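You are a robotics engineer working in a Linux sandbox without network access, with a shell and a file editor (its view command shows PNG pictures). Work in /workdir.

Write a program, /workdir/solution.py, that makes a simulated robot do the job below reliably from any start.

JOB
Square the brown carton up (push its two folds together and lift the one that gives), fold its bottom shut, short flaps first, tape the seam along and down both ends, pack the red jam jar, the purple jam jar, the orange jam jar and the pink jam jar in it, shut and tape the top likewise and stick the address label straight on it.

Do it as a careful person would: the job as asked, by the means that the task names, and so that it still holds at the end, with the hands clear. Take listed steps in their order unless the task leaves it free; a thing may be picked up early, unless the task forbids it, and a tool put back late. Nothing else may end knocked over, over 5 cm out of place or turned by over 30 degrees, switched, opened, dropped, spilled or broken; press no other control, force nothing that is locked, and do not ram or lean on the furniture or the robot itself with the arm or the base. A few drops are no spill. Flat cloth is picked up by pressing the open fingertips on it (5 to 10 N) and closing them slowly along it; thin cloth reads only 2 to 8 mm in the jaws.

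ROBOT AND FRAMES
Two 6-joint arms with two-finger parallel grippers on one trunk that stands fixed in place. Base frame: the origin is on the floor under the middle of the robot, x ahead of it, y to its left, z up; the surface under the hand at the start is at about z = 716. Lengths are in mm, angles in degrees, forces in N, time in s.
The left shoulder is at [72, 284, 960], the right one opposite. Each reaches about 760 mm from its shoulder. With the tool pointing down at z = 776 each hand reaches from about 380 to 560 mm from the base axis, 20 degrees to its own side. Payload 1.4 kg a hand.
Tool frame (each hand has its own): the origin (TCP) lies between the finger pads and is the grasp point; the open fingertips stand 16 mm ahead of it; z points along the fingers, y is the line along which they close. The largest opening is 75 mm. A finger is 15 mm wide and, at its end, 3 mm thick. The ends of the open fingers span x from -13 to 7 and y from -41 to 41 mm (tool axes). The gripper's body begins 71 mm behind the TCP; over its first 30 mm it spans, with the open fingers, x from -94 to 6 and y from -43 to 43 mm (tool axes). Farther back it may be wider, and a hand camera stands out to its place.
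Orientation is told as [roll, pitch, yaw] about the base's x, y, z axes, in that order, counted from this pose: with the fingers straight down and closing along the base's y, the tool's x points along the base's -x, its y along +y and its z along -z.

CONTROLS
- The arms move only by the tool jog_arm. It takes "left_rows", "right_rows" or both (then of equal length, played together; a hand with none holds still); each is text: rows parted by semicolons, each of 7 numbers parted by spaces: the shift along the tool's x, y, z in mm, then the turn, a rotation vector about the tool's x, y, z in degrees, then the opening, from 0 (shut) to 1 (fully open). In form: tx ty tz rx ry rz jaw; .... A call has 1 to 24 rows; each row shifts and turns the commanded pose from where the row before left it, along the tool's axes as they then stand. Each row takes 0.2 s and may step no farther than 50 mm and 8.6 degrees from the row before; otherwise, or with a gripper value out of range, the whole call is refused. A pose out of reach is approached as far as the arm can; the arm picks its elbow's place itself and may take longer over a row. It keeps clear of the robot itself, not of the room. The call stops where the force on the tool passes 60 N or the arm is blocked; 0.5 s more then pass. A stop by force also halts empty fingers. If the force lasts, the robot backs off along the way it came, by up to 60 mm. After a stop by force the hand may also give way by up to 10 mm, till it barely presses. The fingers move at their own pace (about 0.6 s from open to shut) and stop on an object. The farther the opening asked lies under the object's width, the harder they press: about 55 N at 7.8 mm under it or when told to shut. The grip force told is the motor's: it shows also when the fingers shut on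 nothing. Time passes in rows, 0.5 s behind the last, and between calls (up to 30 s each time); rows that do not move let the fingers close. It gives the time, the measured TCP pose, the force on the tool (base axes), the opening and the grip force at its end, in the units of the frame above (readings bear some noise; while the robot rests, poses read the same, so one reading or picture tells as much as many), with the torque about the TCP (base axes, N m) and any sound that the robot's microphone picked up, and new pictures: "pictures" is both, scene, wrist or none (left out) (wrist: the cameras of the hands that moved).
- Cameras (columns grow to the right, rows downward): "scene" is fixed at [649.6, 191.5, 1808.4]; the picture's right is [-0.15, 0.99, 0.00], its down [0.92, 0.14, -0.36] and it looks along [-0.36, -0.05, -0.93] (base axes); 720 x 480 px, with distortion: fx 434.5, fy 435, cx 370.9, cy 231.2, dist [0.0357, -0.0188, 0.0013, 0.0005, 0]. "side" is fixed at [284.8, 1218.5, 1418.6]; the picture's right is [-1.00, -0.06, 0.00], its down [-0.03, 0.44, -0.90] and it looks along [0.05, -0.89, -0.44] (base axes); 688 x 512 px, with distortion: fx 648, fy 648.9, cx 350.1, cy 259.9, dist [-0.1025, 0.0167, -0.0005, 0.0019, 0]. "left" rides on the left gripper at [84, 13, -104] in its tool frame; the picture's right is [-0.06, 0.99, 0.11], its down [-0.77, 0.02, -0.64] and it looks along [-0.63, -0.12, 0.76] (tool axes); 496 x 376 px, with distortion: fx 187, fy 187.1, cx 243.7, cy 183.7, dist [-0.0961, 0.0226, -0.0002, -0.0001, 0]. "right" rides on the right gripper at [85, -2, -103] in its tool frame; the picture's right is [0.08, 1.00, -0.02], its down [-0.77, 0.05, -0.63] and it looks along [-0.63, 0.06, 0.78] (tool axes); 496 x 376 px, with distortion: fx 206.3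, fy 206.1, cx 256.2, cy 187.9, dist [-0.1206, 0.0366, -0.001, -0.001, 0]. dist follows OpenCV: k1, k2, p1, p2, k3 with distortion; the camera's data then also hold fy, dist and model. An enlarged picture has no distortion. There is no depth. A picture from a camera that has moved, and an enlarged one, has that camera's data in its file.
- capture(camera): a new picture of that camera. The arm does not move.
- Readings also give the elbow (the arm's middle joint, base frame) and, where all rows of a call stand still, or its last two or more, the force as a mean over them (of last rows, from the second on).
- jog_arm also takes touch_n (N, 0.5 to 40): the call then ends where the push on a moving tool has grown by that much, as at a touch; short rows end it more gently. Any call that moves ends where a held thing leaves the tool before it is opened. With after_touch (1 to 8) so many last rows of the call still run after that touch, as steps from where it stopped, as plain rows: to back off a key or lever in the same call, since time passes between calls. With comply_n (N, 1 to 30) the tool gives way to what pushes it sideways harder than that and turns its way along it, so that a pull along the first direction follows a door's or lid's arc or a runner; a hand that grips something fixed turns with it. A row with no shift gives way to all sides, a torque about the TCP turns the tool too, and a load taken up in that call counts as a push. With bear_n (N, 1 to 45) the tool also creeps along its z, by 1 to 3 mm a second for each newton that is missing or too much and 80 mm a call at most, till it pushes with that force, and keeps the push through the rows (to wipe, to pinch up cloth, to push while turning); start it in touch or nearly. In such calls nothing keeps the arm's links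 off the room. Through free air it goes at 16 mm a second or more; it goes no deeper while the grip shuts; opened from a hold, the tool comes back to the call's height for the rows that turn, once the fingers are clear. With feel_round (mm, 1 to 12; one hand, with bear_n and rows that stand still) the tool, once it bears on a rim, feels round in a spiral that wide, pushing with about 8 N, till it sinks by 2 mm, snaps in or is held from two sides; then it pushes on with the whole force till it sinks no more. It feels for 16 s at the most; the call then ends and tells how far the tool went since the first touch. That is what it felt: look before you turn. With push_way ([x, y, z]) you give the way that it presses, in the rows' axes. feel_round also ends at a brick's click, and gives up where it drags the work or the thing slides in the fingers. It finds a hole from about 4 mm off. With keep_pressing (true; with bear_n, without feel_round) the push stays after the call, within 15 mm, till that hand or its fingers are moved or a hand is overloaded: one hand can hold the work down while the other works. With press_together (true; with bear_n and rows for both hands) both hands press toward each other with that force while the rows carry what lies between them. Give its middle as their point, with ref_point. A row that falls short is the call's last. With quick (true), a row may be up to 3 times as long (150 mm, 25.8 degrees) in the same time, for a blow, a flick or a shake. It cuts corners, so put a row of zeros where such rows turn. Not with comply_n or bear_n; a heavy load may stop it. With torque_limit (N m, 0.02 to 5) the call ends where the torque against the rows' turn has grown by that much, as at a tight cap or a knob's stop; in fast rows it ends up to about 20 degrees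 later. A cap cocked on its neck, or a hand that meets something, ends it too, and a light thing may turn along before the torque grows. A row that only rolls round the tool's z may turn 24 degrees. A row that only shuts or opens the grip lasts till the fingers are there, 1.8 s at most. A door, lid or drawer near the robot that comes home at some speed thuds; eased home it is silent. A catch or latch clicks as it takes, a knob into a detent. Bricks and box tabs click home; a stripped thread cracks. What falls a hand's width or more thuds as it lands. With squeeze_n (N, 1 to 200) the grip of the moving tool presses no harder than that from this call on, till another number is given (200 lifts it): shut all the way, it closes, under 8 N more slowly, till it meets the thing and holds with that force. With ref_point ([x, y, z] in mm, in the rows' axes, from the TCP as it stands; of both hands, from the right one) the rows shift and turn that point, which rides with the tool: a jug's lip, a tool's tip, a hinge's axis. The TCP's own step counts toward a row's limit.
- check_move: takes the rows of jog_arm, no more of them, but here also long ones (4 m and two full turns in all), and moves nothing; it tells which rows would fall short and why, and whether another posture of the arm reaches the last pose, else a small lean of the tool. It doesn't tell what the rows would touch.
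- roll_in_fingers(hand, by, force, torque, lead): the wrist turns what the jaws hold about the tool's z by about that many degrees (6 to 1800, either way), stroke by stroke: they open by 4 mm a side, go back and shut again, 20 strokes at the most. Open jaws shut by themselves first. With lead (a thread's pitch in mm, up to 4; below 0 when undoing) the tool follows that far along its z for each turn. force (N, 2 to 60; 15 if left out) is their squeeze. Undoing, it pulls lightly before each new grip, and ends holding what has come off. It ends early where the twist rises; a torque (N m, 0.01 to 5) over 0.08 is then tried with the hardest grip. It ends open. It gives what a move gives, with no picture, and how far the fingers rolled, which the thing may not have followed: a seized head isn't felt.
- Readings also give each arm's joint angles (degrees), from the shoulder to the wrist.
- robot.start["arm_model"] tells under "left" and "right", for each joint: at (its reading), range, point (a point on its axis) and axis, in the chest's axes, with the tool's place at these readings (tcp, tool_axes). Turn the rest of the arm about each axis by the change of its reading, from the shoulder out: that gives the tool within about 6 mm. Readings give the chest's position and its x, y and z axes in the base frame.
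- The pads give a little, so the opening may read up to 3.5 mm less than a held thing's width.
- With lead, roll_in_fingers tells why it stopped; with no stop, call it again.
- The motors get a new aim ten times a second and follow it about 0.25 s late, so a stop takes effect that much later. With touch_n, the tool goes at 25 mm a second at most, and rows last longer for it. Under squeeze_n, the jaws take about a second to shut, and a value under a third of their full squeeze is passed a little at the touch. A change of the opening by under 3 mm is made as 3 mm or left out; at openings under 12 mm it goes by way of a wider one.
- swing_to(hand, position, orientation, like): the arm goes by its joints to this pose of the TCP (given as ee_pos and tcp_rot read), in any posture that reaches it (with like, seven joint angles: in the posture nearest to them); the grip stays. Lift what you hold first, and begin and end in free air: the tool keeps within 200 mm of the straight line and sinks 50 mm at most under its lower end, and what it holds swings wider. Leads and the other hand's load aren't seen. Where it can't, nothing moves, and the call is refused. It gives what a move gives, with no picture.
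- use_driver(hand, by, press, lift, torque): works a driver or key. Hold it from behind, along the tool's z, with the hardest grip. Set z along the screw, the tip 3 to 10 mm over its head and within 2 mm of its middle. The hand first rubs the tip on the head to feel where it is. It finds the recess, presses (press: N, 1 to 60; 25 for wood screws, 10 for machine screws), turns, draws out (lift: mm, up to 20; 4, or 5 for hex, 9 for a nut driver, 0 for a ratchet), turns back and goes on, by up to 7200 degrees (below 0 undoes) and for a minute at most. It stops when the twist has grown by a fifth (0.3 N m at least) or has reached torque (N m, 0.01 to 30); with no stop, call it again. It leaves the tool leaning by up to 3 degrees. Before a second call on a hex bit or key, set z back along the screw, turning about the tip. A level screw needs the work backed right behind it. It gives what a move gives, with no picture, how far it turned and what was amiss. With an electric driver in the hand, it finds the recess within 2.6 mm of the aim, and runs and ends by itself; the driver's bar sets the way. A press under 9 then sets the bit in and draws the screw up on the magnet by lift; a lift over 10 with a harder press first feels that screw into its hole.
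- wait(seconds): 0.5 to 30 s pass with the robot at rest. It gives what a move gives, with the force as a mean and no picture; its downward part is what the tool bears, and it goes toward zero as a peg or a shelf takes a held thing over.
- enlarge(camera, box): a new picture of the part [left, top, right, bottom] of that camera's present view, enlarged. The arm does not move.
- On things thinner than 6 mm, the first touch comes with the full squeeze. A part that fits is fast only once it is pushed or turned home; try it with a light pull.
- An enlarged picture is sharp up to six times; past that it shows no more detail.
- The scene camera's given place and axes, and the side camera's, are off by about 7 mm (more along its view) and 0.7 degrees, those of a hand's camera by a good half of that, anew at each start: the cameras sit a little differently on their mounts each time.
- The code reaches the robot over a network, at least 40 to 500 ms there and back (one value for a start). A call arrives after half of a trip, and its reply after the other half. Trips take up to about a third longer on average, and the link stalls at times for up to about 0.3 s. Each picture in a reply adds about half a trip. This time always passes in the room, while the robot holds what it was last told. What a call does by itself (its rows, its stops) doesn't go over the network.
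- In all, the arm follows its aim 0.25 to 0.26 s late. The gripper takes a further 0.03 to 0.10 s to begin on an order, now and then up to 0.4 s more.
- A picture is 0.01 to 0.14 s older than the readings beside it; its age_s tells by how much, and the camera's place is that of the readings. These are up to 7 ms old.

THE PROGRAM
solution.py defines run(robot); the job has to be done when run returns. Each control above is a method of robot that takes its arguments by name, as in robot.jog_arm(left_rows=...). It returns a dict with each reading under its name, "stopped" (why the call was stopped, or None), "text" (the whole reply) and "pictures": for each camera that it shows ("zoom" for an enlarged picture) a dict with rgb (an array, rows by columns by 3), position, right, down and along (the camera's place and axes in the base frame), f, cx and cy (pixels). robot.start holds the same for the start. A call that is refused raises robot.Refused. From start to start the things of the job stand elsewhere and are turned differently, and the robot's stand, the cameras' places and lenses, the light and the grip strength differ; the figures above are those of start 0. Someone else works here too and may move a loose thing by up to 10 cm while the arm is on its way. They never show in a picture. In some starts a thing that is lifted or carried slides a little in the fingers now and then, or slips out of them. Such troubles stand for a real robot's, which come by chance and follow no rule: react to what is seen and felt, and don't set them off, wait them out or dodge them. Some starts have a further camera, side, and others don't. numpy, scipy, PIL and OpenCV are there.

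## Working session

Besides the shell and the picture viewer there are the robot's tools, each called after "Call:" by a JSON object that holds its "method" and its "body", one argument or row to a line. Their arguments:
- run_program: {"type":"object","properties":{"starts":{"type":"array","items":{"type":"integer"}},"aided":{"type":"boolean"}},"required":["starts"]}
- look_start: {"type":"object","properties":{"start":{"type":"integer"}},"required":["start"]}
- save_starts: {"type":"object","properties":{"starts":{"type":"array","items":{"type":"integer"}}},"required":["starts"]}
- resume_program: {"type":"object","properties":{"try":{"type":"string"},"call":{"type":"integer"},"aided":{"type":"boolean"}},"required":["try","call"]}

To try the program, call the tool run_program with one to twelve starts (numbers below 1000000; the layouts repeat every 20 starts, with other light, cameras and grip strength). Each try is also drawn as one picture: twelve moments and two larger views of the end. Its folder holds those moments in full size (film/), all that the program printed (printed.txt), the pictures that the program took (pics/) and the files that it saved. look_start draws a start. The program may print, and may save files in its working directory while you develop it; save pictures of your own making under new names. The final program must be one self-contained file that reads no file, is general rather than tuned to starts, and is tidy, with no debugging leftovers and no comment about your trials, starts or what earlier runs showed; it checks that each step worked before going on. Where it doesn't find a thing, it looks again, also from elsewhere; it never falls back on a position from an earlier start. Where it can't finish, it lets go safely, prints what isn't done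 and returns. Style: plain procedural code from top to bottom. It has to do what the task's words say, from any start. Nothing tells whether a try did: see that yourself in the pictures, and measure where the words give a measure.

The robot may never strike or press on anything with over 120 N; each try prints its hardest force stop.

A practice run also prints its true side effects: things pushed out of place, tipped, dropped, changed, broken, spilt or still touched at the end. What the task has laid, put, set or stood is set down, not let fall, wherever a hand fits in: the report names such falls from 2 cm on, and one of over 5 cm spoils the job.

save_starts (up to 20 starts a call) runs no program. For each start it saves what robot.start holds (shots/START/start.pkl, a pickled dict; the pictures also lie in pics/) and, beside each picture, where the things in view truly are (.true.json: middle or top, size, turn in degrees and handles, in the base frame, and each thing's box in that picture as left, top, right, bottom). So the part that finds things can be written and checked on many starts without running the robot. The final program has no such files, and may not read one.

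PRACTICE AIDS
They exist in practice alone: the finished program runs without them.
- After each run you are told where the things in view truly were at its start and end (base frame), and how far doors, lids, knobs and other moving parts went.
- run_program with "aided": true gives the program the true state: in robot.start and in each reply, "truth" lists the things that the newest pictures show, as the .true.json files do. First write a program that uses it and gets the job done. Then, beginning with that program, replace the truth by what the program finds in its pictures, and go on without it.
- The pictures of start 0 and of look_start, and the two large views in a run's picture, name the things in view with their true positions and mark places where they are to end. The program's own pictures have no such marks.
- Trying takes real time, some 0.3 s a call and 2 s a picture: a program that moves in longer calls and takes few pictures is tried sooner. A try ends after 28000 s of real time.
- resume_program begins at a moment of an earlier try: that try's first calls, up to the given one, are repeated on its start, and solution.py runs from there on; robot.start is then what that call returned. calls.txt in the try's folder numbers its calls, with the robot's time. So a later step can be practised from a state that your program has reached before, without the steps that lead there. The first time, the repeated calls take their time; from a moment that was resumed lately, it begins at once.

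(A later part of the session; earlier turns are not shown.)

```bash
cd /workdir && cat src/j_label.py src/k_job.py; cat dev/devlib2.py; cat dev/rs; cat mk; cat dev/ed.py
```

```text
# ---------------------------------------------------------------- the label

# The label's frame lies at its middle, with x from its free end into the feeder.

def label_pinch(bearing, side, tilt, jaw):
    """The left hand's fingers over and under the label's free end, which they bend up by a tilt."""
    way, bend = vec(cos(bearing), sin(bearing), 0), about(1, tilt)
    point = bend @ vec(-5 - 9 * abs(way[1]), -18 * way[1], 0) - 34 * X
    return [hold("left", point, bend @ axes(way, side * np.cross(way, UP)), jaw, at=vec(-3, 0, 14))]


def label_taking(bearing, side, tilt):
    """The pinch as it comes to the label, and as it peels it off."""
    around = label_pinch(bearing, side, tilt, 0.6)
    peeling = [shifted(label_pinch(bearing, side, max(tilt, least), 0.0), vec(x, 0, z))[0] for x, z, least in ((6, 45, 30), (25, 125, 45))]
    return shifted(around, 10 * UP, 35) + shifted(around, 0, 25) + around + peeling


def label_laying(bearing, side, tilt):
    """The pinch as it comes down with the label's hanging end first, and as it leaves."""
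    pinch, freed = (label_pinch(bearing, side, tilt, jaw) for jaw in (0.0, 0.15))
    landing = [shifted(pinch, vec(x, 0, z))[0] for x, z in ((40, 115), (40, 72), (18, 48), (6, 24), (1, 7))]
    return landing + shifted(freed, 7 * UP, 30) + shifted(freed, 70 * UP, 35)


def label_presser(x, force):
    """The right hand's fingertips on the label, told in the carton's axes."""
    return [hold("right", vec(x, 20, ON_BOTTOM), lean(vec(0.6, 1, 0), 35, -X), 0.0, -UP * force)]


def label_spot(end):
    """Where the label goes, with its free end toward the robot (1) or away from it (-1)."""
    middle, A = carton_frame()
    return middle + A @ vec(0, 22, ON_BOTTOM), A * (end, end, 1)


def see_label(robot):
    S["label"] = search(robot, "label", find_label, "left")
    S["things"]["feeder"] = feeder_boxes(S["label"])
    return lying(S["label"], FEEDER_HEIGHT)


def label_grasp():
    """The holds for taking and for laying the label that leave most room, and which way round it is laid."""
    def taking(bearing, side, tilt):
        holds = label_taking(bearing, side, tilt)
        return min(ease(moved(lying(S["label"], FEEDER_HEIGHT), holds), ("feeder",)), 20) - tilt / 4, holds, tilt

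    def laying(bearing, side, tilt, end):
        holds = label_laying(bearing, side, tilt)
        pair = moved(label_spot(end), holds[-2:-1]) + moved(carton_frame(), label_presser(30 * end, 0))
        gap = balls_gap(*[balls(hand, joints(hand, point - R @ at, R)) for hand, point, R, _, _, at in pair])
        return min(ease(moved(label_spot(end), holds)), gap - 10, 20) - tilt / 4, holds, end, tilt

    options = [(max((taking(*grasp, tilt) for tilt in range(14, 70, 6)), key=lambda one: one[0]),
                max((laying(*grasp, *way) for way in grid((34, 42, 50, 58), (1, -1))), key=lambda one: one[0]), grasp)
               for grasp in grid(np.arange(-60, 70, 10), (1, -1))]
    take, lay, grasp = max(options, key=lambda option: option[0][0] + option[1][0] - abs(option[2][0]) / 15)
    log("label grasp", fm(grasp), "take %d: %.0f" % (take[2], take[0] + take[2] / 4), "lay", fm(lay[2:]), "%.0f" % (lay[0] + lay[3] / 4))  #DEV
    return take[1], *lay[1:3]


def check_label(robot):
    view, (middle, A) = overview(robot), see_standing(robot, (), HANDS)
    peek_label(robot, "done", (middle, A))  #DEV
    place = search(robot, "label", lambda robot, view: find_label(robot, view, 2 * ON_BOTTOM), "left", view)
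    corners = (placed(place, grid((-57, 57), (-38, 38), [0], [0]))[:, :3] - middle) @ A
    if (np.abs(corners) > HALF_BULK).any() or abs(wrap(place[2] - S["carton"][YAW], 180)) > 8:
        raise Trouble("the label is not straight on the carton")


def stick_label(robot):
    """Peels the label off by its free end, lays it along the seam and dabs it down."""
    watch_carton(robot)
    see_standing(robot)
    overview(robot)
    frame = see_label(robot)
    taking, laying, end = label_grasp()
    frame = approach(robot, frame, taking[:1], see_label)
    home_in(robot, frame, taking[1:2])
    work(robot, frame, taking[2:3], step=8)
    grip(robot, 0.0)
    peek_label(robot, "shut")  #DEV
    work(robot, frame, taking[3:], step=5)
    peek_label(robot, "up")  #DEV
    _, _, R, *_, at = laying[0]
    take_up(frame, laying[-3:-2], np.array([(*at + middle @ R, 45) for middle in (vec(20, 0, -20), vec(40, 0, -55))]))
    frame = approach(robot, label_spot(end), laying[:1], lambda robot: see_standing(robot, ()) and label_spot(end))
    home_in(robot, frame, laying[:1])
    peek_label(robot, "over", frame)  #DEV
    work(robot, frame, laying[1:-2], step=6)
    let_loose("left")
    peek_label(robot, "laid", frame)  #DEV
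    reach(robot, carton_frame(), shifted(label_presser(30 * end, 0), 50 * UP))
    work(robot, carton_frame(), label_presser(30 * end, 0), label_presser(30 * end, 6), step=8)
    grip(robot, 0.15)
    work(robot, frame, laying[-2:], step=6)
    peek_label(robot, "back", frame)  #DEV
    swing(robot, aside("left"))
    work(robot, carton_frame(), label_presser(30 * end, 0), shifted(label_presser(30 * end, 0), 20 * UP), step=8)
    for x in end * vec(50, 10, -15, -35, -50):
        hover = shifted(label_presser(x, 0), 20 * UP)
        work(robot, carton_frame(), hover, label_presser(x, 0), label_presser(x, 6), label_presser(x, 0), hover, step=8)
    work(robot, carton_frame(), shifted(hover, 50 * UP))
    check_label(robot)


# ---------------------------------------------------------------- the job

def look_round(robot):
    get_to_know_arms(robot)
    take_stock(robot)
    note_carton(S["carton"])


def stand_carton(robot):
    S["spot"], most = work_spot()
    log("spot", fm(S["spot"]), round(most))  #DEV
    stand_up(robot)


def ready_gun(robot):
    """Lays the gun so that it can be taken for taping."""
    set_right(robot)
    S["things"]["zone"] = [(*lying(S["spot"] - (0, 0, 6), 100), vec(125, 100, 100))]
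    S["park"], most = gun_park()
    log("park", fm(S["park"]), round(most))  #DEV
    del S["things"]["zone"]
    S.setdefault("gun's home", S["gun"] + min(short_of_room(S["gun"]), 35) * X)
    take_gun(robot, False)
    lay_gun(robot, False, S["park"])


def shut_and_tape(robot):
    set_right(robot)
    fold_short_flaps(robot)
    fold_long_flaps(robot)
    tape_seam(robot)
    watch_carton(robot)
    see_standing(robot)
    if S["carton"][TOP].min() < 80:
        raise Trouble("the flaps are not shut")


def return_gun(robot):
    take_gun(robot, False)
    lay_gun(robot, False, S["gun's home"])


def let_go(robot):
    """Eases the hands off what they press on, puts back what they carry, and takes them out of the way."""
    for hand in HANDS:
        try:
            move(robot, **{hand: (*pose(hand), None)}, or_less=True)
            if hand in S["taken"]:
                work(robot, ROOM, [hold(hand, fingertip(hand) + 60 * UP, pose(hand)[1])], or_less=True)
                reach(robot, ROOM, shifted(S["taken"][hand], 40 * UP), step=22)
                work(robot, ROOM, S["taken"][hand], step=8, or_less=True)
                let_loose(hand)
            free = [hold(hand, fingertip(hand), pose(hand)[1], min(opening(hand) / 75 + 0.25, 1.0))]
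            work(robot, ROOM, free, free, free, shifted(free, 40 * UP, 30), shifted(free, 100 * UP, 30), or_less=True)
        except (Trouble, robot.Refused) as trouble:
            print("The %s hand could not be cleared: %s" % (hand, trouble))


STEPS = [("find the things", look_round),
         ("square the carton up", square_up),
         ("stand the carton up", stand_carton),
         ("lay the tape gun ready", ready_gun),
         ("shut and tape the bottom", shut_and_tape),
         ("turn the carton over", turn_over),
         ("set the carton straight", set_right),
         *[("pack the %s jam jar" % colour, lambda robot, colour=colour: pack_jar(robot, colour)) for colour in JAMS],
         ("shut and tape the top", shut_and_tape),
         ("put the tape gun back", return_gun),
         ("stick the label on", stick_label)]


def run(robot):
    robot = begin(robot)  #DEV
    wake(robot)
    for k, (name, step) in enumerate(STEPS):
        log("=====", k, name, round(time.time() - DEV["t0"]))  #DEV
        for _ in range(DEV.get("tries", 1)):
            try:
                step(robot)
                break
            except (Trouble, robot.Refused) as trouble:
                print("Could not %s: %s." % (name, trouble))
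                log("TROUBLE", trouble, where(trouble))  #DEV
                let_go(robot)
        else:
            return print("Not done: %s." % ", ".join(name for name, _ in STEPS[k:]))
    print("The carton is packed, taped and labelled.")
    log("===== ALL DONE", round(time.time() - DEV["t0"]))  #DEV

import pickle, os, json, time, zlib
from PIL import Image
DEV = {"n": 0, "t0": time.time(), "draw": False, "keep": True, "k": 0, "truth": []}
np.set_printoptions(precision=1, suppress=True, linewidth=200)


def log(*a):
    with open("log.txt", "a") as fh:
        print("[%d]" % DEV["n"], *a, file=fh)


class Counting:
    def __init__(self, robot):
        self._r = robot
        self.start = robot.start
        self.Refused = robot.Refused

    def __getattr__(self, name):
        f = getattr(self._r, name)

        def g(**k):
            if name == "jog_arm" and "sent" in S: save_state()
            r = f(**k)
            DEV["n"] += 1
            if "truth" in r:
                DEV["truth"] = r["truth"]
            for line in r["text"].split("\n"):
                if name in ("jog_arm", "wait") and not line.startswith(("left_", "right_", "clock", "chest", "left joints", "right joints", "stops so")):
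                    log("   >>", line[:200])
            return r
        return g


def save_state():
    os.makedirs("state", exist_ok=True)
    s = dict(S)
    s["reading"] = {k: v for k, v in S["reading"].items() if k not in ("pictures", "truth")}
    if "scene" in s:
        s["scene"] = {k: v for k, v in s["scene"].items() if k != "hues"}
        s["scene"]["rgb"] = s["scene"]["rgb"][:, :, :0]
    pickle.dump(s, open("state/%d.pkl" % DEV["n"], "wb"))


def after_call(reply):
    with open("moves.pkl", "ab") as fh:
        pickle.dump((DEV["n"], reply["clock"], {h: (S["sent"][h], motor_angles(h), S["aim"][h], DEV["tracks"].get(h)) for h in HANDS}, DEV["truth"]), fh)
    save_state()


def begin(robot, resume=None):
    robot = Counting(robot)
    if resume:
        n = max(k for k in (int(f[:-4]) for f in os.listdir("/workdir/runs/%s/state" % resume[0])) if k <= resume[1])
        S.update(pickle.load(open("/workdir/runs/%s/state/%d.pkl" % (resume[0], n), "rb")))
        DEV["n"] = resume[1]
    DEV["truth"] = robot.start.get("truth", [])
    return robot


def keep_view(view):
    view["n"], view["truth"] = DEV["n"], DEV["truth"]
    if DEV["keep"]:
        os.makedirs("views", exist_ok=True)
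        v = dict(view, rgb=cv2.imencode(".jpg", view["rgb"], [cv2.IMWRITE_JPEG_QUALITY, 97, cv2.IMWRITE_JPEG_SAMPLING_FACTOR, cv2.IMWRITE_JPEG_SAMPLING_FACTOR_444])[1], truth=DEV["truth"])
        pickle.dump(v, open("views/%03d_%s.pkl" % (DEV["n"], view["camera"]), "wb"))


def load_view(path):
    v = pickle.load(open(path, "rb"))
    v["rgb"] = cv2.imdecode(v["rgb"], 1)
    return develop(v)


def draw_fit(views, slabs, marks):
    if not DEV["draw"]:
        return
    os.makedirs("my", exist_ok=True)
    for view, (which, local, normal, pixels) in zip(views, marks):
        im = view["rgb"].copy()
        for m, A, h in zip(*slabs):
            ring = np.vstack([np.linspace(a, b, 8) for a, b in (((1, 1, 0), (1, -1, 0)), ((1, -1, 0), (-1, -1, 0)), ((-1, -1, 0), (-1, 1, 0)), ((-1, 1, 0), (1, 1, 0)))])
            uv = project(view, m + (ring * h) @ A.T)
            if np.isfinite(uv).all():
                cv2.polylines(im, [(uv * 8).astype(np.int32)], False, (255, 255, 255), 1, cv2.LINE_AA, 3)
        for p, e in zip(pixels, misfit(view, slabs, (which, local, normal, pixels))):
            if np.isfinite(p).all():
                cv2.circle(im, tuple(int(round(x)) for x in p), 2, (0, 255, 0) if abs(e) < 2.5 else (255, 0, 255), -1)
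        Image.fromarray(im).save("my/%03d_%s.jpg" % (view["n"], view["camera"]), quality=85)


def check_tracks(tracks):
    DEV["tracks"] = {h: t[:, :6].astype(np.float32) for h, t in tracks.items()}
    B = {h: balls(h, tracks[h][:, 6:12], tracks[h][-1, 12]) if h in tracks else balls(h, S["aim"][h][:6], S["aim"][h][6]) for h in HANDS}
    for h, t in tracks.items():
        if DEV.get("lean" + h, 0) > DEV.get("tell lean", 7): log("   ~lean", h[0], DEV["lean" + h])
        DEV["lean" + h] = 0
        m = margin(t[1:, :6])
        if m.min() <= 0:
            log("   !! LIMIT", h, m.argmin(), "/", len(t), t[1 + m.argmin(), 6:12])
        g = box_gap(B[h], *beam(h))
        if g.min() < 1:
            log("   !! BEAM", h, g.argmin(), "/", len(t), round(g.min()))
    g = balls_gap(B["left"], B["right"])
    if g.min() < 5:
        log("   !! ARMS", g.argmin(), "/", len(g), round(g.min()))


def truth(name):
    for t in DEV["truth"]:
        if t["name"] == name:
            return t


def fm(v, d=0):
    return "(" + ",".join("%.*f" % (d, x + 0.0) for x in v) + ")"


PARTS = ['brown carton'] + ['brown carton %s wall' % w for w in ('right', 'back', 'left')] + ['brown carton %s %s flap' % (w, e) for e in ('bottom', 'top') for w in ('front', 'right', 'back', 'left')]


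def true_carton(T=None, guess=None):
    """Carton numbers from the truth (missing flaps keep the guess)."""
    T = {t["name"]: t for t in (DEV["truth"] if T is None else T)}
    x = np.array(S["carton"] if guess is None else guess, float)
    for i, n in enumerate(PARTS):
        if n in T and "now" in T[n]:
            if i > 3: x[3 + i] = T[n]["now"]
            else: x[SKEW] = 180 - T[n]["now"] if i == 2 else T[n]["now"]
    k = [i for i, n in enumerate(PARTS) if n in T]
    if len(k) < 4: return x * np.nan
    x[:6] = least_squares(lambda y: (carton_slabs(np.r_[y, x[6:]])[0][k] - [T[PARTS[i]]["centre"] for i in k]).ravel().tolist() + [y[5] * .05], x[:6]).x
    return x


def best_true(numbers):
    """The truth, told in the same labels as the given numbers."""
    T = {}
    for t in DEV.get("truths", []): T.update({k["name"]: k for k in t})
    k = [i for i, n in enumerate(PARTS) if n in T]
    if len(k) < 4: return None
    P = np.array([T[PARTS[i]]["centre"] for i in k], float)
    ang = np.array([T[n].get("now", 0.0) if n in T else np.nan for n in PARTS], float)
    sk = np.nanmean([ang[1], 180 - ang[2], ang[3]]) if np.isfinite(ang[1:4]).any() else numbers[SKEW]
    best = None
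    for walls, swap, skew in (((0, 1, 2, 3), 0, sk), ((2, 3, 0, 1), 0, sk), ((0, 3, 2, 1), 1, 180 - sk), ((2, 1, 0, 3), 1, 180 - sk)):
        src = list(walls) + [4 + 4 * swap + w for w in walls] + [8 - 4 * swap + w for w in walls]
        x = np.r_[numbers[:6], skew, np.nan_to_num(ang[src[4:]])]
        mine = [src.index(i) for i in k]
        r = least_squares(lambda y: np.r_[(carton_slabs(np.r_[y, x[6:]])[0][mine] - P).ravel(), (y[5] - numbers[5]) * (30 if abs(numbers[4]) > 60 else .05)], x[:6])
        c = norm(carton_slabs(x)[0][mine] - P).mean() + 3 * np.sqrt(r.cost / len(k))
        if best is None or c < best[0]: best = c, np.r_[r.x, skew, ang[src[4:]]]
    return best[1]


def brief(x):
    return fm(x[:3]) + " y%.0f t%.0f r%.0f sk%.0f " % tuple(x[3:7]) + fm(x[7:11]) + fm(x[11:])


def tell_carton(views, numbers, doubt, cover, shares):
    DEV["truths"] = [v["truth"] for v in views]
    t = best_true(numbers)
    with open("fits.pkl", "ab") as fh:
        pickle.dump(([(v["n"], v["camera"]) for v in views], S["carton"].copy(), doubt, numbers, t), fh)
    log("see", len(views), brief(numbers), fm(shares, 2), "sd%.1f" % np.sqrt(cover[0, 0] + cover[1, 1]), "" if t is None else "ERR " + brief(numbers - t))


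def hands():
    return " ".join("%s%s F%s g%.0f" % (h[0].upper(), fm(fingertip(h) - UP * S["table"]), fm(felt(h)), opening(h)) for h in HANDS)


def peek(robot, tag, cams=("scene",)):
    if not DEV.get("peek", True) or "truth" not in robot.start:
        return log("@", tag, hands())
    DEV["truths"] = [look(robot, c, *((carton_slabs(S["carton"])[0].mean(axis=0), 300) if c == "scene" else ()))["truth"] for c in cams]
    t = best_true(S["carton"])
    log("@", tag, "" if t is None else brief(t), hands())


def leaned(hand, n):
    DEV["lean" + hand] = max(DEV.get("lean" + hand, 0), n)


def peek_gun(robot, tag, frame=None):
    o = []
    if DEV.get("peek", True) and "truth" in robot.start:
        DEV["truths"] = [look(robot, "left" if frame is None else "scene")["truth"]]
        t = truth("red tape gun")
        if t: o = ["gun", fm(t["centre"]), "y%.0f t%.0f" % (t["yaw"], t["tilt"])]
        c = best_true(S["carton"]) if t and frame is not None else None
        if c is not None:
            C, m = about(2, c[YAW]), carton_slabs(np.nan_to_num(c))[0][:4].mean(axis=0)
            o = ["gun", fm((t["centre"] - m) @ C - 3 * Y), "y%.0f t%.0f" % (wrap(t["yaw"] - c[YAW], 180), t["tilt"]), "carton", fm((m - frame[0]) @ frame[1]), "y%.0f" % (c[YAW] - S["carton"][YAW])]
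        if t and len(S["load"]["left"][0]):
            p, R = pose("left"); o += ["in hand", fm(S["in hand"][1].T @ (R.T @ (t["centre"] - p) - S["in hand"][0]))]
    if frame is not None:
        at = S["in hand"][0] + S["in hand"][1] @ (ROLLER + vec(0, -2.5, 4))
        o += ["roller", fm((fingertip("left", at) - frame[0]) @ frame[1]), "F", fm(felt("left", at) @ frame[1]), "R", fm((fingertip("right") - frame[0]) @ frame[1])]
    log("@", tag, *o, "g%.1f" % opening("left"), S["heard"][-4:])


def tell_lid(view, value, lid):
    T = [(norm(vec(*t["centre"][:2]) - lid[:2]), k, t) for k, t in enumerate(t for t in view["truth"] if t["name"] == "jam jar")]
    e = min(T, key=lambda x: x[0]) if T else None
    log("lid " if view["camera"] == "scene" else "LID", "%.2f" % value, fm(lid, 1), *(("#%d" % e[1], "ERR", fm(vec(*lid[:3]) - (*e[2]["centre"][:2], e[2]["foot_top_z"][1]))) if e else ()))


def peek_jars(robot, tag, frame=None):
    o = []
    if DEV.get("peek", True) and "truth" in robot.start:
        look(robot, "right")
        p, R = pose("right")
        for k, t in enumerate(t for t in DEV["truth"] if t["name"] == "jam jar"):
            if norm(t["centre"] - p) < 50: o += ["in hand #%d" % k, fm((t["centre"] - p) @ R)]
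            if frame and norm(t["centre"] - frame[0]) < 110: o += [fm((t["centre"] - frame[0]) @ frame[1]) + "t%.0f z%.0f" % (t["tilt"], t["foot_top_z"][0] - S["table"])]
    log("@", tag, *o, "g%.1f" % opening("right"), "F", fm(felt("right")))


def peek_label(robot, tag, frame=None):
    o = []
    if DEV.get("peek", True) and "truth" in robot.start:
        look(robot, "scene", fingertip("left") if frame is None else frame[0], 160)
        if not truth("address label"): look(robot, "left")
        t = truth("address label")
        if t: o = [fm(t["centre"] if frame is None else (t["centre"] - frame[0]) @ frame[1]), "y%.0f t%.0f" % (wrap(t["yaw"] + 90 - (S["label"][2] if frame is None else S["carton"][YAW]), 180), t["tilt"]), t["foot_top_z"]]
    log("@", tag, *o, hands())


def where(e):
    import traceback
    return " ".join("%s:%d" % (f.name, f.lineno) for f in traceback.extract_tb(e.__traceback__)[1:])
#!/bin/bash
# usage: rs RUN/START CALL "statements"
cd /workdir
python3 - "$@" <<'P'
import sys
r,c,st=sys.argv[1:4]
body="\n".join("        "+l for l in st.split("\n"))
open('/tmp/drv.py','w').write(f'''

def run(robot):
    robot = begin(robot, ({r.replace("/","_start")!r}, {c}))
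    try:
{body}
    except Trouble as t:
        log("TROUBLE", t)
    print("calls", DEV["n"], "real", round(time.time() - DEV["t0"]))
''')
P
./mk dev/d2.py /tmp/drv.py
#!/bin/bash
cd /workdir; cat src/[a-y]_*.py dev/devlib2.py "$@" > solution.py; python3 -m py_compile solution.py
import glob
def F(k): return glob.glob('/workdir/src/%s_*.py'%k)[0] if len(k)==1 else '/workdir/'+k
def rep(k,a,b,n=1):
    s=open(F(k)).read(); assert s.count(a)>=1 and (n==0 or s.count(a)==n),(k,a,s.count(a)); open(F(k),'w').write(s.replace(a,b))
def fn(k,name,text):
    "replace (or delete) a top-level function"
    import re
    s=open(F(k)).read(); m=re.search(r'^def %s\(.*?(?=^\S|\Z)'%name,s,re.S|re.M); assert m,name
    tail=s[m.end():]; body=text.strip('\n')
    open(F(k),'w').write((s[:m.start()]+(body+'\n\n\n' if body else '')+tail).rstrip('\n')+'\n')
```

```bash
cd /workdir && cat src/c_vision.py
```

```text
# ---------------------------------------------------------------- pictures

def look(robot, camera, around=None, reach=250.0):
    """A picture with all that is needed to measure in it; the scene camera can enlarge the part around a point."""
    if around is None:
        picture = robot.capture(camera=camera)["pictures"][camera]
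    else:
        whole = S["scene"]
        pixels = project(whole, around + reach * np.vstack([np.eye(3), -np.eye(3)]) @ whole["axes"].T)
        box = np.clip([pixels.min(axis=0), pixels.max(axis=0)], 0, whole["rgb"].shape[1::-1])
        picture = robot.enlarge(camera=camera, box=[int(edge) for edge in box.ravel()])["pictures"]["zoom"]
    view = {"camera": camera, "rgb": picture["rgb"], "middle": vec(picture["cx"], picture["cy"]),
            "focal": vec(picture["f"], picture.get("fy", picture["f"])), "dist": vec(*picture.get("dist", np.zeros(5))),
            "told": (vec(*picture["position"]), np.column_stack([picture[key] for key in ("right", "down", "along")])),
            "arms": {hand: (motor_angles(hand), opening(hand) / 75) for hand in HANDS}}
    keep_view(view)  #DEV
    return develop(view)


def camera_pose(view):
    """Where a camera truly was, by what is known of the joints' and the mounts' errors."""
    camera, (eye, A) = view["camera"], view["told"]
    eye, A = eye + A @ S["mount"][camera][:3], A @ from_rotvec(S["mount"][camera][3:])
    if camera in HANDS:
        q = view["arms"][camera][0]
        (told, true), (T, R) = forward(camera, np.array([q, q + misread(camera, q)]))
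        eye, A = rectified(camera, eye, A)
        eye, A = true + R @ T.T @ (eye - told), R @ T.T @ A
    return eye, A


def develop(view):
    """Adds the camera's true pose, the arms, and the colours as they differ from the table's."""
    view["eye"], view["axes"] = camera_pose(view)
    spheres = np.vstack([balls(hand, q + misread(hand, q), jaw) for hand, (q, jaw) in view["arms"].items()])
    view["balls"] = spheres[norm(spheres[:, :3] - view["eye"]) > spheres[:, 3] + 30]
    light = np.log(cv2.GaussianBlur(view["rgb"].astype(np.float32), (0, 0), 0.8) + 4)
    hues = np.dstack([light[..., 0] - light[..., 1], light[..., 1] - light[..., 2], light.mean(axis=2)])
    view["tint"] = S["tint"].get(view["camera"], vec(-0.07, 0.2, 4.6))
    seen = sample(hues, project(view, table_grid(np.arange(280, 620, 8), np.arange(-400, 500, 8))))
    seen = seen[np.abs(seen - view["tint"]) @ vec(1, 0.3, 0.1) < (0.1 if view["camera"] in S["tint"] else 0.3)]
    if len(seen) > 300:
        cool = seen[:, 0] - seen[:, 1] / 3
        view["tint"] = np.median(seen[np.abs(cool - np.percentile(cool, 25)) < 0.04], axis=0)
    view["hues"] = hues - view["tint"]
    return view


def table_grid(xs, ys, height=0.0):
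    return np.stack(np.meshgrid(xs, ys, [S["table"] + height], indexing="ij"), axis=-1)[:, :, 0]


def project(view, points):
    """The pixels of points; not a number for those behind the camera or far to its side."""
    d = (points - view["eye"]) @ view["axes"]
    depth = np.where(d[..., 2] > 0.38 * norm(d), d[..., 2], np.nan)
    x, y, (k1, k2, p1, p2, k3) = d[..., 0] / depth, d[..., 1] / depth, view["dist"]
    r = x * x + y * y
    g = 1 + r * (k1 + r * (k2 + r * k3))
    bent = np.stack([x * g + 2 * p1 * x * y + p2 * (r + 2 * x * x), y * g + p1 * (r + 2 * y * y) + 2 * p2 * x * y], axis=-1)
    return view["middle"] + view["focal"] * bent


def sample(image, pixels):
    """An image's values at a grid of pixels; not a number outside it."""
    pixels = np.nan_to_num(pixels, nan=-9).astype(np.float32)
    return cv2.remap(image.astype(np.float32, copy=False), pixels[..., 0], pixels[..., 1], cv2.INTER_LINEAR, borderValue=(np.nan,) * 3)


def hidden(view, points, spare=3.0):
    """Which points an arm hides."""
    rays, middles = points - view["eye"], view["balls"][:, :3] - view["eye"]
    along = unit(rays) @ middles.T
    nearest = np.clip(along, 0, norm(rays)[..., None])
    return (norm(middles) ** 2 - 2 * along * nearest + nearest ** 2 < (view["balls"][:, 3] + spare) ** 2).any(axis=-1)


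def in_sight(view, points):
    pixels = project(view, points)
    return ((pixels > 4) & (pixels < vec(*view["rgb"].shape[1::-1]) - 5)).all(axis=-1) & ~hidden(view, points)


# Each colour test is above zero for its colour.

def brown(hues):
    return np.minimum(hues[..., 0] / 0.35, (hues[..., 0] + hues[..., 1]) / 0.58) - 0.5


def card(hues):
    return np.minimum(brown(hues), 0.65 - hues[..., 1])


def green(hues):
    return np.minimum(0.085 - np.abs(hues[..., 0] - hues[..., 1] / 3), 0.3 - np.abs(hues[..., 1])) * 6


def red(hues):
    return np.minimum(hues[..., 0] - 0.55, hues[..., 0] - hues[..., 1] - 0.48)


def yellow(hues):
    return hues[..., 1] - 0.6


def white(hues):
    return np.minimum(hues[..., 2] - 0.22, 0.3 - np.abs(hues[..., 0] + hues[..., 1]))


# ---------------------------------------------------------------- finding things

CELL = 4.0
MAP_X, MAP_Y = np.arange(60, 900, CELL), np.arange(-720, 760, CELL)


def from_above(view, colour, height=0.0):
    """A map of the table as if all in view lay at one height: 1 for the colour, -1 for others, 0 where it isn't seen."""
    points = table_grid(MAP_X, MAP_Y, height)
    return (np.nan_to_num(np.clip(8 * colour(sample(view["hues"], project(view, points))), -1, 1)) * ~hidden(view, points)).astype(np.float32)


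def stamp(shape, yaw, reach):
    """A shape, given as a function of its own x and y, drawn on the map's cells."""
    x, y = np.mgrid[-reach:reach + 1:CELL, -reach:reach + 1:CELL]
    return shape(x * cos(yaw) + y * sin(yaw), y * cos(yaw) - x * sin(yaw)).astype(np.float32)


def oblong(x, y, length, width):
    return 1.0 * ((np.abs(x) < length / 2) & (np.abs(y) < width / 2))


def best_match(seen, shape, yaws, reach):
    """How well a shape of signed weights fits a map at best (1 is perfect), and its x, y and yaw there."""
    found = []
    for yaw in yaws:
        weights = stamp(shape, yaw, reach)
        _, score, _, (j, i) = cv2.minMaxLoc(cv2.filter2D(seen, -1, weights / np.abs(weights).sum(), borderType=cv2.BORDER_CONSTANT))
        found.append((score, MAP_X[i], MAP_Y[j], yaw))
    score, *place = max(found)
    return score, vec(*place)


def pierced(view, points, slabs):
    """Which rays from the camera through the points meet a slab."""
    middles, A, halves = slabs
    start = np.einsum("sj,sjk->sk", view["eye"] - middles, A)
    way = np.einsum("nj,sjk->nsk", points - view["eye"], A) + 1e-9
    one, two = (-halves - start) / way, (halves - start) / way
    return (np.maximum(np.minimum(one, two).max(axis=2), 0) < np.maximum(one, two).min(axis=2)).any(axis=1)


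def covered(view, slabs, spare=4.0):
    """A map of where slabs hide the table."""
    points = table_grid(MAP_X, MAP_Y)
    return pierced(view, points.reshape(-1, 3), (*slabs[:2], slabs[2] + spare)).reshape(points.shape[:2])


def on_slabs(slabs, which, local):
    return slabs[0][which] + np.einsum("njk,nk->nj", slabs[1][which], local)


def outline_marks(view, colour, slabs, reach):
    """Points on the slabs' outline, each with the nearest edge of the image across it: slab, place on it, normal, pixel."""
    rim = [(k, *(side * np.eye(3)[1 - run]), *np.eye(3)[run], t)
           for k, half in enumerate(slabs[2]) for run in (0, 1) for side in (1, -1)
           for t in np.linspace(-half[run], half[run], 3 + int(half[run] / 4.5))[1:-1]]
    rim = np.array(rim)
    which, out, run = rim[:, 0].astype(int), rim[:, 1:4], rim[:, 4:7]
    local = out * slabs[2][which] + run * rim[:, 7:]
    across = unit(np.cross(np.einsum("nj,njk->nk", on_slabs(slabs, which, local) - view["eye"], slabs[1][which]), run))
    across *= np.sign((across * out).sum(axis=1))[:, None]
    local[:, 2] = np.sign(across[:, 2]) * slabs[2][which, 2]
    points, beside = on_slabs(slabs, which, local), on_slabs(slabs, which, local + across / 4)
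    keep = in_sight(view, points) & ~pierced(view, beside, slabs) & ~pierced(view, on_slabs(slabs, which, local + 5 * across), slabs)
    which, local, run, points, beside = which[keep], local[keep], run[keep], points[keep], beside[keep]
    if not keep.any():
        return which, local, np.zeros((0, 2)), np.zeros((0, 2))
    pixels = project(view, points)
    normal = unit(project(view, on_slabs(slabs, which, local + run)) - pixels)[:, ::-1] * (1, -1)
    normal *= 4 * ((project(view, beside) - pixels) * normal).sum(axis=1)[:, None]
    steps = np.linspace(-reach, reach, 41)
    values = colour(sample(view["hues"], pixels[:, None] + steps[:, None] * normal[:, None]))
    before, after = values[:, :-1], values[:, 1:]
    edges = np.where((before > 0) & (after <= 0), steps[:-1] + before / (before - after + 1e-9) * reach / 20, np.inf)
    edge = edges[np.arange(len(edges)), np.abs(edges).argmin(axis=1)]
    pixels += np.where(np.isfinite(edge), edge, np.nan)[:, None] * normal
    steps = np.linspace(-4, 4, 17)
    for _ in range(2):
        hues = sample(view["hues"], pixels[:, None] + steps[:, None] * unit(normal)[:, None])
        fall = np.maximum(-np.diff(np.clip(colour(hues) + 0.5, 0, 1.3) * np.exp(hues[..., 2])), 1e-4) ** 3
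        pixels += (fall @ (steps[1:] - 0.25) / fall.sum(axis=1))[:, None] * unit(normal)
    return which, local, normal, pixels


def misfit(view, slabs, marks):
    """How many millimetres each mark lies outside its edge."""
    which, local, normal, pixels = marks
    return ((project(view, on_slabs(slabs, which, local)) - pixels) * normal).sum(axis=1) / (normal ** 2).sum(axis=1)


def fit(views, colour, model, guess, doubt, reaches):
    """Fits the numbers of a model of slabs to the outline of a colour. Gives them, their covariance and the share of the outline found."""
    numbers, free = guess.astype(float), np.flatnonzero(doubt)
    for reach in reaches:
        marks = [outline_marks(view, colour, model(numbers), reach) for view in views]

        def misses(trial):
            slabs = model(trial)
            return np.concatenate([misfit(view, slabs, found) for view, found in zip(views, marks)])

        miss = misses(numbers)
        slopes = np.column_stack([misses(numbers + 0.1 * np.eye(len(guess))[k]) - miss for k in free]) / 0.1
        seen = np.isfinite(slopes).all(axis=1)
        miss, slopes, change = miss[seen], slopes[seen], np.zeros(len(free))
        for width in (reach, reach / 2, reach / 3, reach / 4, reach / 4):
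            weighted = slopes.T / (1 + ((miss + slopes @ change) / width) ** 2) ** 2 / (2 + reach)
            cover = np.linalg.inv(weighted @ slopes + np.diag(1 / doubt[free] ** 2))
            change = -cover @ (weighted @ miss + (numbers - guess)[free] / doubt[free] ** 2)
        numbers[free] += change
    draw_fit(views, model(numbers), marks)  #DEV
    return numbers, cover, (np.abs(miss + slopes @ change) < 2.5).sum() / max(len(seen), 12)


# ---------------------------------------------------------------- the carton

# The carton's numbers: the middle of its front wall, its turn (yaw, tip, roll), the angle between its walls,
# and the angles of the bottom flaps and the top flaps on the front, right, back and left wall.
PLACE, YAW, TIP, ROLL, SKEW, BOTTOM, TOP = slice(0, 3), 3, 4, 5, 6, slice(7, 11), slice(11, 15)
CARD = 3.5
HALF_LONG, HALF_SHORT, HALF_HIGH, FLAP = 101.75, 76.75, 48.2, 76.2


def carton_axes(numbers):
    return about(2, numbers[YAW]) @ about(0, numbers[TIP]) @ about(1, numbers[ROLL])


def carton_slabs(numbers):
    """The four walls and eight flaps as middles, axes and half sizes."""
    skew = numbers[SKEW]
    rise, long, short = vec(cos(skew), 0, sin(skew)), 100 + sin(skew) * CARD / 2, 75 + sin(skew) * CARD / 2
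    layer = UP * CARD * max(cos(skew), 0) ** 2
    middles = np.array([0 * X, long * X + short * rise, 2 * short * rise + layer, short * rise - long * X + layer])
    A = about(1, -vec(0, skew, 180, 180 + skew))
    widths, hinges = vec(100, 75, 100, 75), HALF_HIGH - vec(0, 3.8, 0, 3.8)
    slabs = [(middles, A, np.column_stack([widths, hinges, np.full(4, CARD / 2)]))]
    for end, angles in ((-1, numbers[BOTTOM]), (1, numbers[TOP])):
        F = A @ about(0, end * angles)
        slabs.append((middles + end * (hinges[:, None] * Y + FLAP / 2 * F[..., 1]), F,
                      np.column_stack([widths - 3, np.full(4, FLAP / 2), np.full(4, CARD / 2)])))
    middles, A, halves = map(np.concatenate, zip(*slabs))
    return numbers[PLACE] + middles @ carton_axes(numbers).T, carton_axes(numbers) @ A, halves


def upper_face(numbers):
    """The upper face of the flat carton, as slabs without thickness."""
    middles, A, halves = (part[[2, 3, 6, 7, 10, 11]] for part in carton_slabs(numbers))
    return middles + UP * CARD / 2, A, halves * (1, 1, 0.01)


def find_flat_carton(view):
    """The numbers of the flat carton in a picture of the whole table, or None."""
    score, (x, y, yaw) = best_match(from_above(view, card), lambda x, y: 3 * oblong(x, y, 350, 249) - 2 * oblong(x, y, 382, 281),
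                                    np.arange(-150, -30, 3), 240)
    if score < 0.5:
        return None
    guess = np.r_[x - 75 * cos(yaw), y - 75 * sin(yaw), S["table"] + CARD / 2, yaw, 0, 0, 2, np.zeros(8)]
    return fit([view], brown, upper_face, guess, np.r_[20, 20, 0, 5, np.zeros(11)], (16, 10))[0]


# ---------------------------------------------------------------- the other things

# In the tape gun's own axes: x from the handle to the nose, z up as it lies, counted from the middle of the tape's width.
GUN_HEIGHT, HUB, HANDLE, ROLLER = 25.0, vec(37, 11, 0), vec(-91, -17, 0), vec(142, -48, 0)
GUN_BALLS = np.array([(x, -17, 0, 17) for x in range(-145, -20, 24)] + [(37 + 27 * cos(k), 11 + 27 * sin(k), 2, 30) for k in range(0, 360, 45)]
                     + [(-25, -20, -8, 20), (70, -42, -8, 20), (105, -25, 0, 24), (128, -52, 0, 25), (138, -42, 0, 22)], float)
FEEDER_HEIGHT, TRAY_FLOOR = 75.0, 5.5
JAR_SHAPE = 2.84       # a jar's height over its lid's radius


def joined(*parts):
    return tuple(map(np.concatenate, zip(*parts)))


def slab(middle, A, half):
    return middle[None], A[None], vec(*half)[None]


def disc(middle, radius, A=np.eye(3)):
    return np.tile(middle, (8, 1)), A @ about(2, np.arange(0, 180, 22.5)), np.tile(vec(radius, radius / 5, 0.1), (8, 1))


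def lying(place, height):
    """The middle and axes of a thing at x, y and yaw on the table."""
    return vec(*place[:2], S["table"] + height), about(2, place[2])


def gun_red(middle, A):
    return joined(slab(middle + A @ HANDLE, A, (66, 11.5, 10)), disc(middle + A @ (HUB + 25 * UP), 36.5, A))


def gun_boxes(place):
    middle, A = lying(place, GUN_HEIGHT)
    return [(middle + A @ at, A, half) for at, half in ((HANDLE, vec(68, 14, 16)), (HUB, vec(52, 52, 33)), (vec(115, -40, 0), vec(40, 32, 28)))]


def find_gun(robot, view):
    def shape(x, y):
        off = np.hypot(x - HUB[0], y - HUB[1])
        return 1.5 * (off < 36) - 0.5 * (off < 52) + 2 * oblong(x + 91, y + 17, 130, 24) - 0.5 * oblong(x + 91, y + 17, 150, 56)

    score, place = best_match(from_above(view, red, 38), shape, np.arange(-180, 180, 5), 172)
    if score > 0.45:
        near = look(robot, "scene", lying(place, 30)[0], 190) if view["camera"] == "scene" else view
        place, _, share = fit([near], red, lambda x: gun_red(*lying(x, GUN_HEIGHT)), place, vec(10, 10, 5), (10, 5, 3))
        log("gun", fm(place, 1), "%.2f %.2f" % (score, share))  #DEV
        return place if share > 0.5 else None


def find_label(robot, view, height=FEEDER_HEIGHT):
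    score, place = best_match(from_above(view, white, height), lambda x, y: 1.7 * oblong(x, y, 114, 76) - 0.7 * oblong(x, y, 146, 112),
                              np.arange(-85, 95, 5), 96)
    if score > 0.45:
        near = look(robot, "scene", lying(place, height)[0], 120) if view["camera"] == "scene" else view
        place, _, share = fit([near], white, lambda x: slab(*lying(x, height), (57, 38, 0.1)), place, vec(10, 10, 5), (8, 4, 3))
        log("label", fm(place, 1), "%.2f %.2f" % (score, share))  #DEV
        return place if share > 0.5 else None


def feeder_boxes(place):
    middle, A = lying(place, FEEDER_HEIGHT)
    return [(middle + A @ vec(26, 0, -38), A, vec(60, 61, 38)), (middle, A, vec(57, 38, 1))]


def tray_boxes(place):
    return [(*lying(place, 8), vec(place[3], place[3], 16) / 2)]


def find_tray(_, view):
    seen = -from_above(view, green, 10) * (S["on table"] > 0)
    seen[covered(view, carton_slabs(S["carton"])) | (MAP_Y > 100)] = -1
    found = []
    for size in range(172, 220, 8):
        score, place = best_match(seen, lambda x, y: 4 * oblong(x, y, size, size) - 3 * oblong(x, y, size + 28, size + 28), np.arange(-45, 45, 3), 168)
        found.append((score, *place, size - 8))
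    log("tray", fm(max(found), 2))  #DEV
    return vec(*max(found)[1:]) if max(found)[0] > 0.5 else None


def find_lids(view, around, reach, height, radii=np.arange(21, 28, 0.5)):
    """The round edges of a lid's size near a place, as x, y, z and radius, the clearest first."""
    steps, (x, y), found = np.arange(-reach, reach + 1.0), np.mgrid[-30:31, -30:31], []
    points = table_grid(around[0] + steps, around[1] + steps, height)
    light = cv2.GaussianBlur(np.log(sample(view["rgb"], project(view, points)) + 10), (0, 0), 0.6)
    edges = np.nan_to_num(((np.gradient(light, axis=0) + 1j * np.gradient(light, axis=1)) ** 2).sum(axis=2))
    edges /= np.abs(edges) + 0.01
    for radius in radii:
        ring = np.exp(-(np.hypot(x, y) - radius) ** 2 + 2j * np.arctan2(y, x))
        score = (cv2.filter2D(edges.real, -1, ring.real) + cv2.filter2D(edges.imag, -1, ring.imag)) / np.abs(ring).sum()
        peaks = (score > 0.48) & (score == cv2.dilate(score, np.ones((9, 9))))
        found += [(value, *point, radius) for value, point in zip(score[peaks], points[peaks])]
    lids = []
    for value, *lid in sorted(found, reverse=True):
        if all(norm(known[:2] - lid[:2]) > 40 for known in lids):
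            tell_lid(view, value, lid)  #DEV
            lids.append(vec(*lid))
    return lids


def largest_patch(mask):
    """The corners, in x and y, of the hull round a map's largest patch."""
    patch = max(cv2.findContours(mask.astype(np.uint8), cv2.RETR_EXTERNAL, cv2.CHAIN_APPROX_SIMPLE)[0], key=cv2.contourArea, default=None)
    if patch is None or cv2.contourArea(patch) * CELL ** 2 < 12000:
        return np.zeros((0, 2))
    return cv2.approxPolyDP(cv2.convexHull(patch), 2, True)[:, 0, ::-1] * CELL + (MAP_X[0], MAP_Y[0])


def find_placard(view, known):
    """A box that holds the placard, leaning back from the line of its foot."""
    pale = from_above(view, lambda hues: np.minimum(hues[..., 0] - hues[..., 1] / 3 - 0.05, -yellow(hues))) > 0
    pale &= ~known & (S["on table"] > 8) & (MAP_X > 500)[:, None]
    corners = largest_patch(cv2.morphologyEx(cv2.medianBlur(pale.astype(np.uint8), 7), cv2.MORPH_OPEN, np.ones((7, 7))))
    sides = [(one, two) for one, two in zip(corners, np.roll(corners, 1, axis=0)) if abs(one[1] - two[1]) > 180]
    if not sides:
        return [(vec(800, 0, S["table"]), np.eye(3), vec(200, 600, 280))]
    one, two = sorted(min(sides, key=lambda side: side[0][0] + side[1][0]), key=lambda corner: corner[1])
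    A = about(2, atan(*(two - one)[::-1]) - 90) @ about(1, 15)
    return [(vec(*(one + two) / 2, S["table"]) + A @ vec(60, 0, 150), A, vec(60, norm(two - one) / 2 + 15, 150))]


def find_cloth(view):
    corners = largest_patch((from_above(view, yellow) > 0) & (S["on table"] > 0) & (MAP_X > 500)[:, None])
    if len(corners) < 3:
        return []
    middle, size, yaw = cv2.minAreaRect(corners.astype(np.float32))
    return [(*lying((*middle, yaw), 8), vec(*size, 16) / 2)]


def find_bench():
    """A box for the higher furniture that begins at the table's right end."""
    top = table_grid(MAP_X, MAP_Y)[S["on table"] > 0]
    right, left = (top[np.abs(top[:, 1] - y) < CELL, 0].min() for y in (-250, 350))
    A = about(2, atan(right - left, 600))
    return [(A @ vec(400, (top @ A)[:, 1].min() - 295, S["table"]), A, vec(700, 300, 175))]


def distance_inside(mask):
    inner, outer = (cv2.distanceTransform(part.astype(np.uint8), cv2.DIST_L2, 5) for part in (mask, ~mask))
    return (inner - outer) * CELL


def on_map(chart, points):
    i, j = (np.clip(np.rint((points[..., k] - axis[0]) / CELL).astype(int), 0, len(axis) - 1) for k, axis in enumerate((MAP_X, MAP_Y)))
    return chart[i, j]


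def find_table(view):
    """A map of how far each place lies inside the table's edge."""
    bare = cv2.medianBlur(from_above(view, green), 3) > 0
    count, labels, sizes, _ = cv2.connectedComponentsWithStats(cv2.morphologyEx(bare.astype(np.uint8), cv2.MORPH_OPEN, np.ones((3, 3))))
    middle = np.unique(labels[(MAP_X > 300) & (MAP_X < 650)][:, np.abs(MAP_Y) < 380])
    bare = np.isin(labels, [k for k in middle if k and sizes[k, cv2.CC_STAT_AREA] > 300])
    hull = cv2.fillConvexPoly(np.zeros(bare.shape, np.uint8), cv2.convexHull(np.argwhere(bare)[:, ::-1].astype(np.int32)), 1)
    return distance_inside(hull > 0)
```

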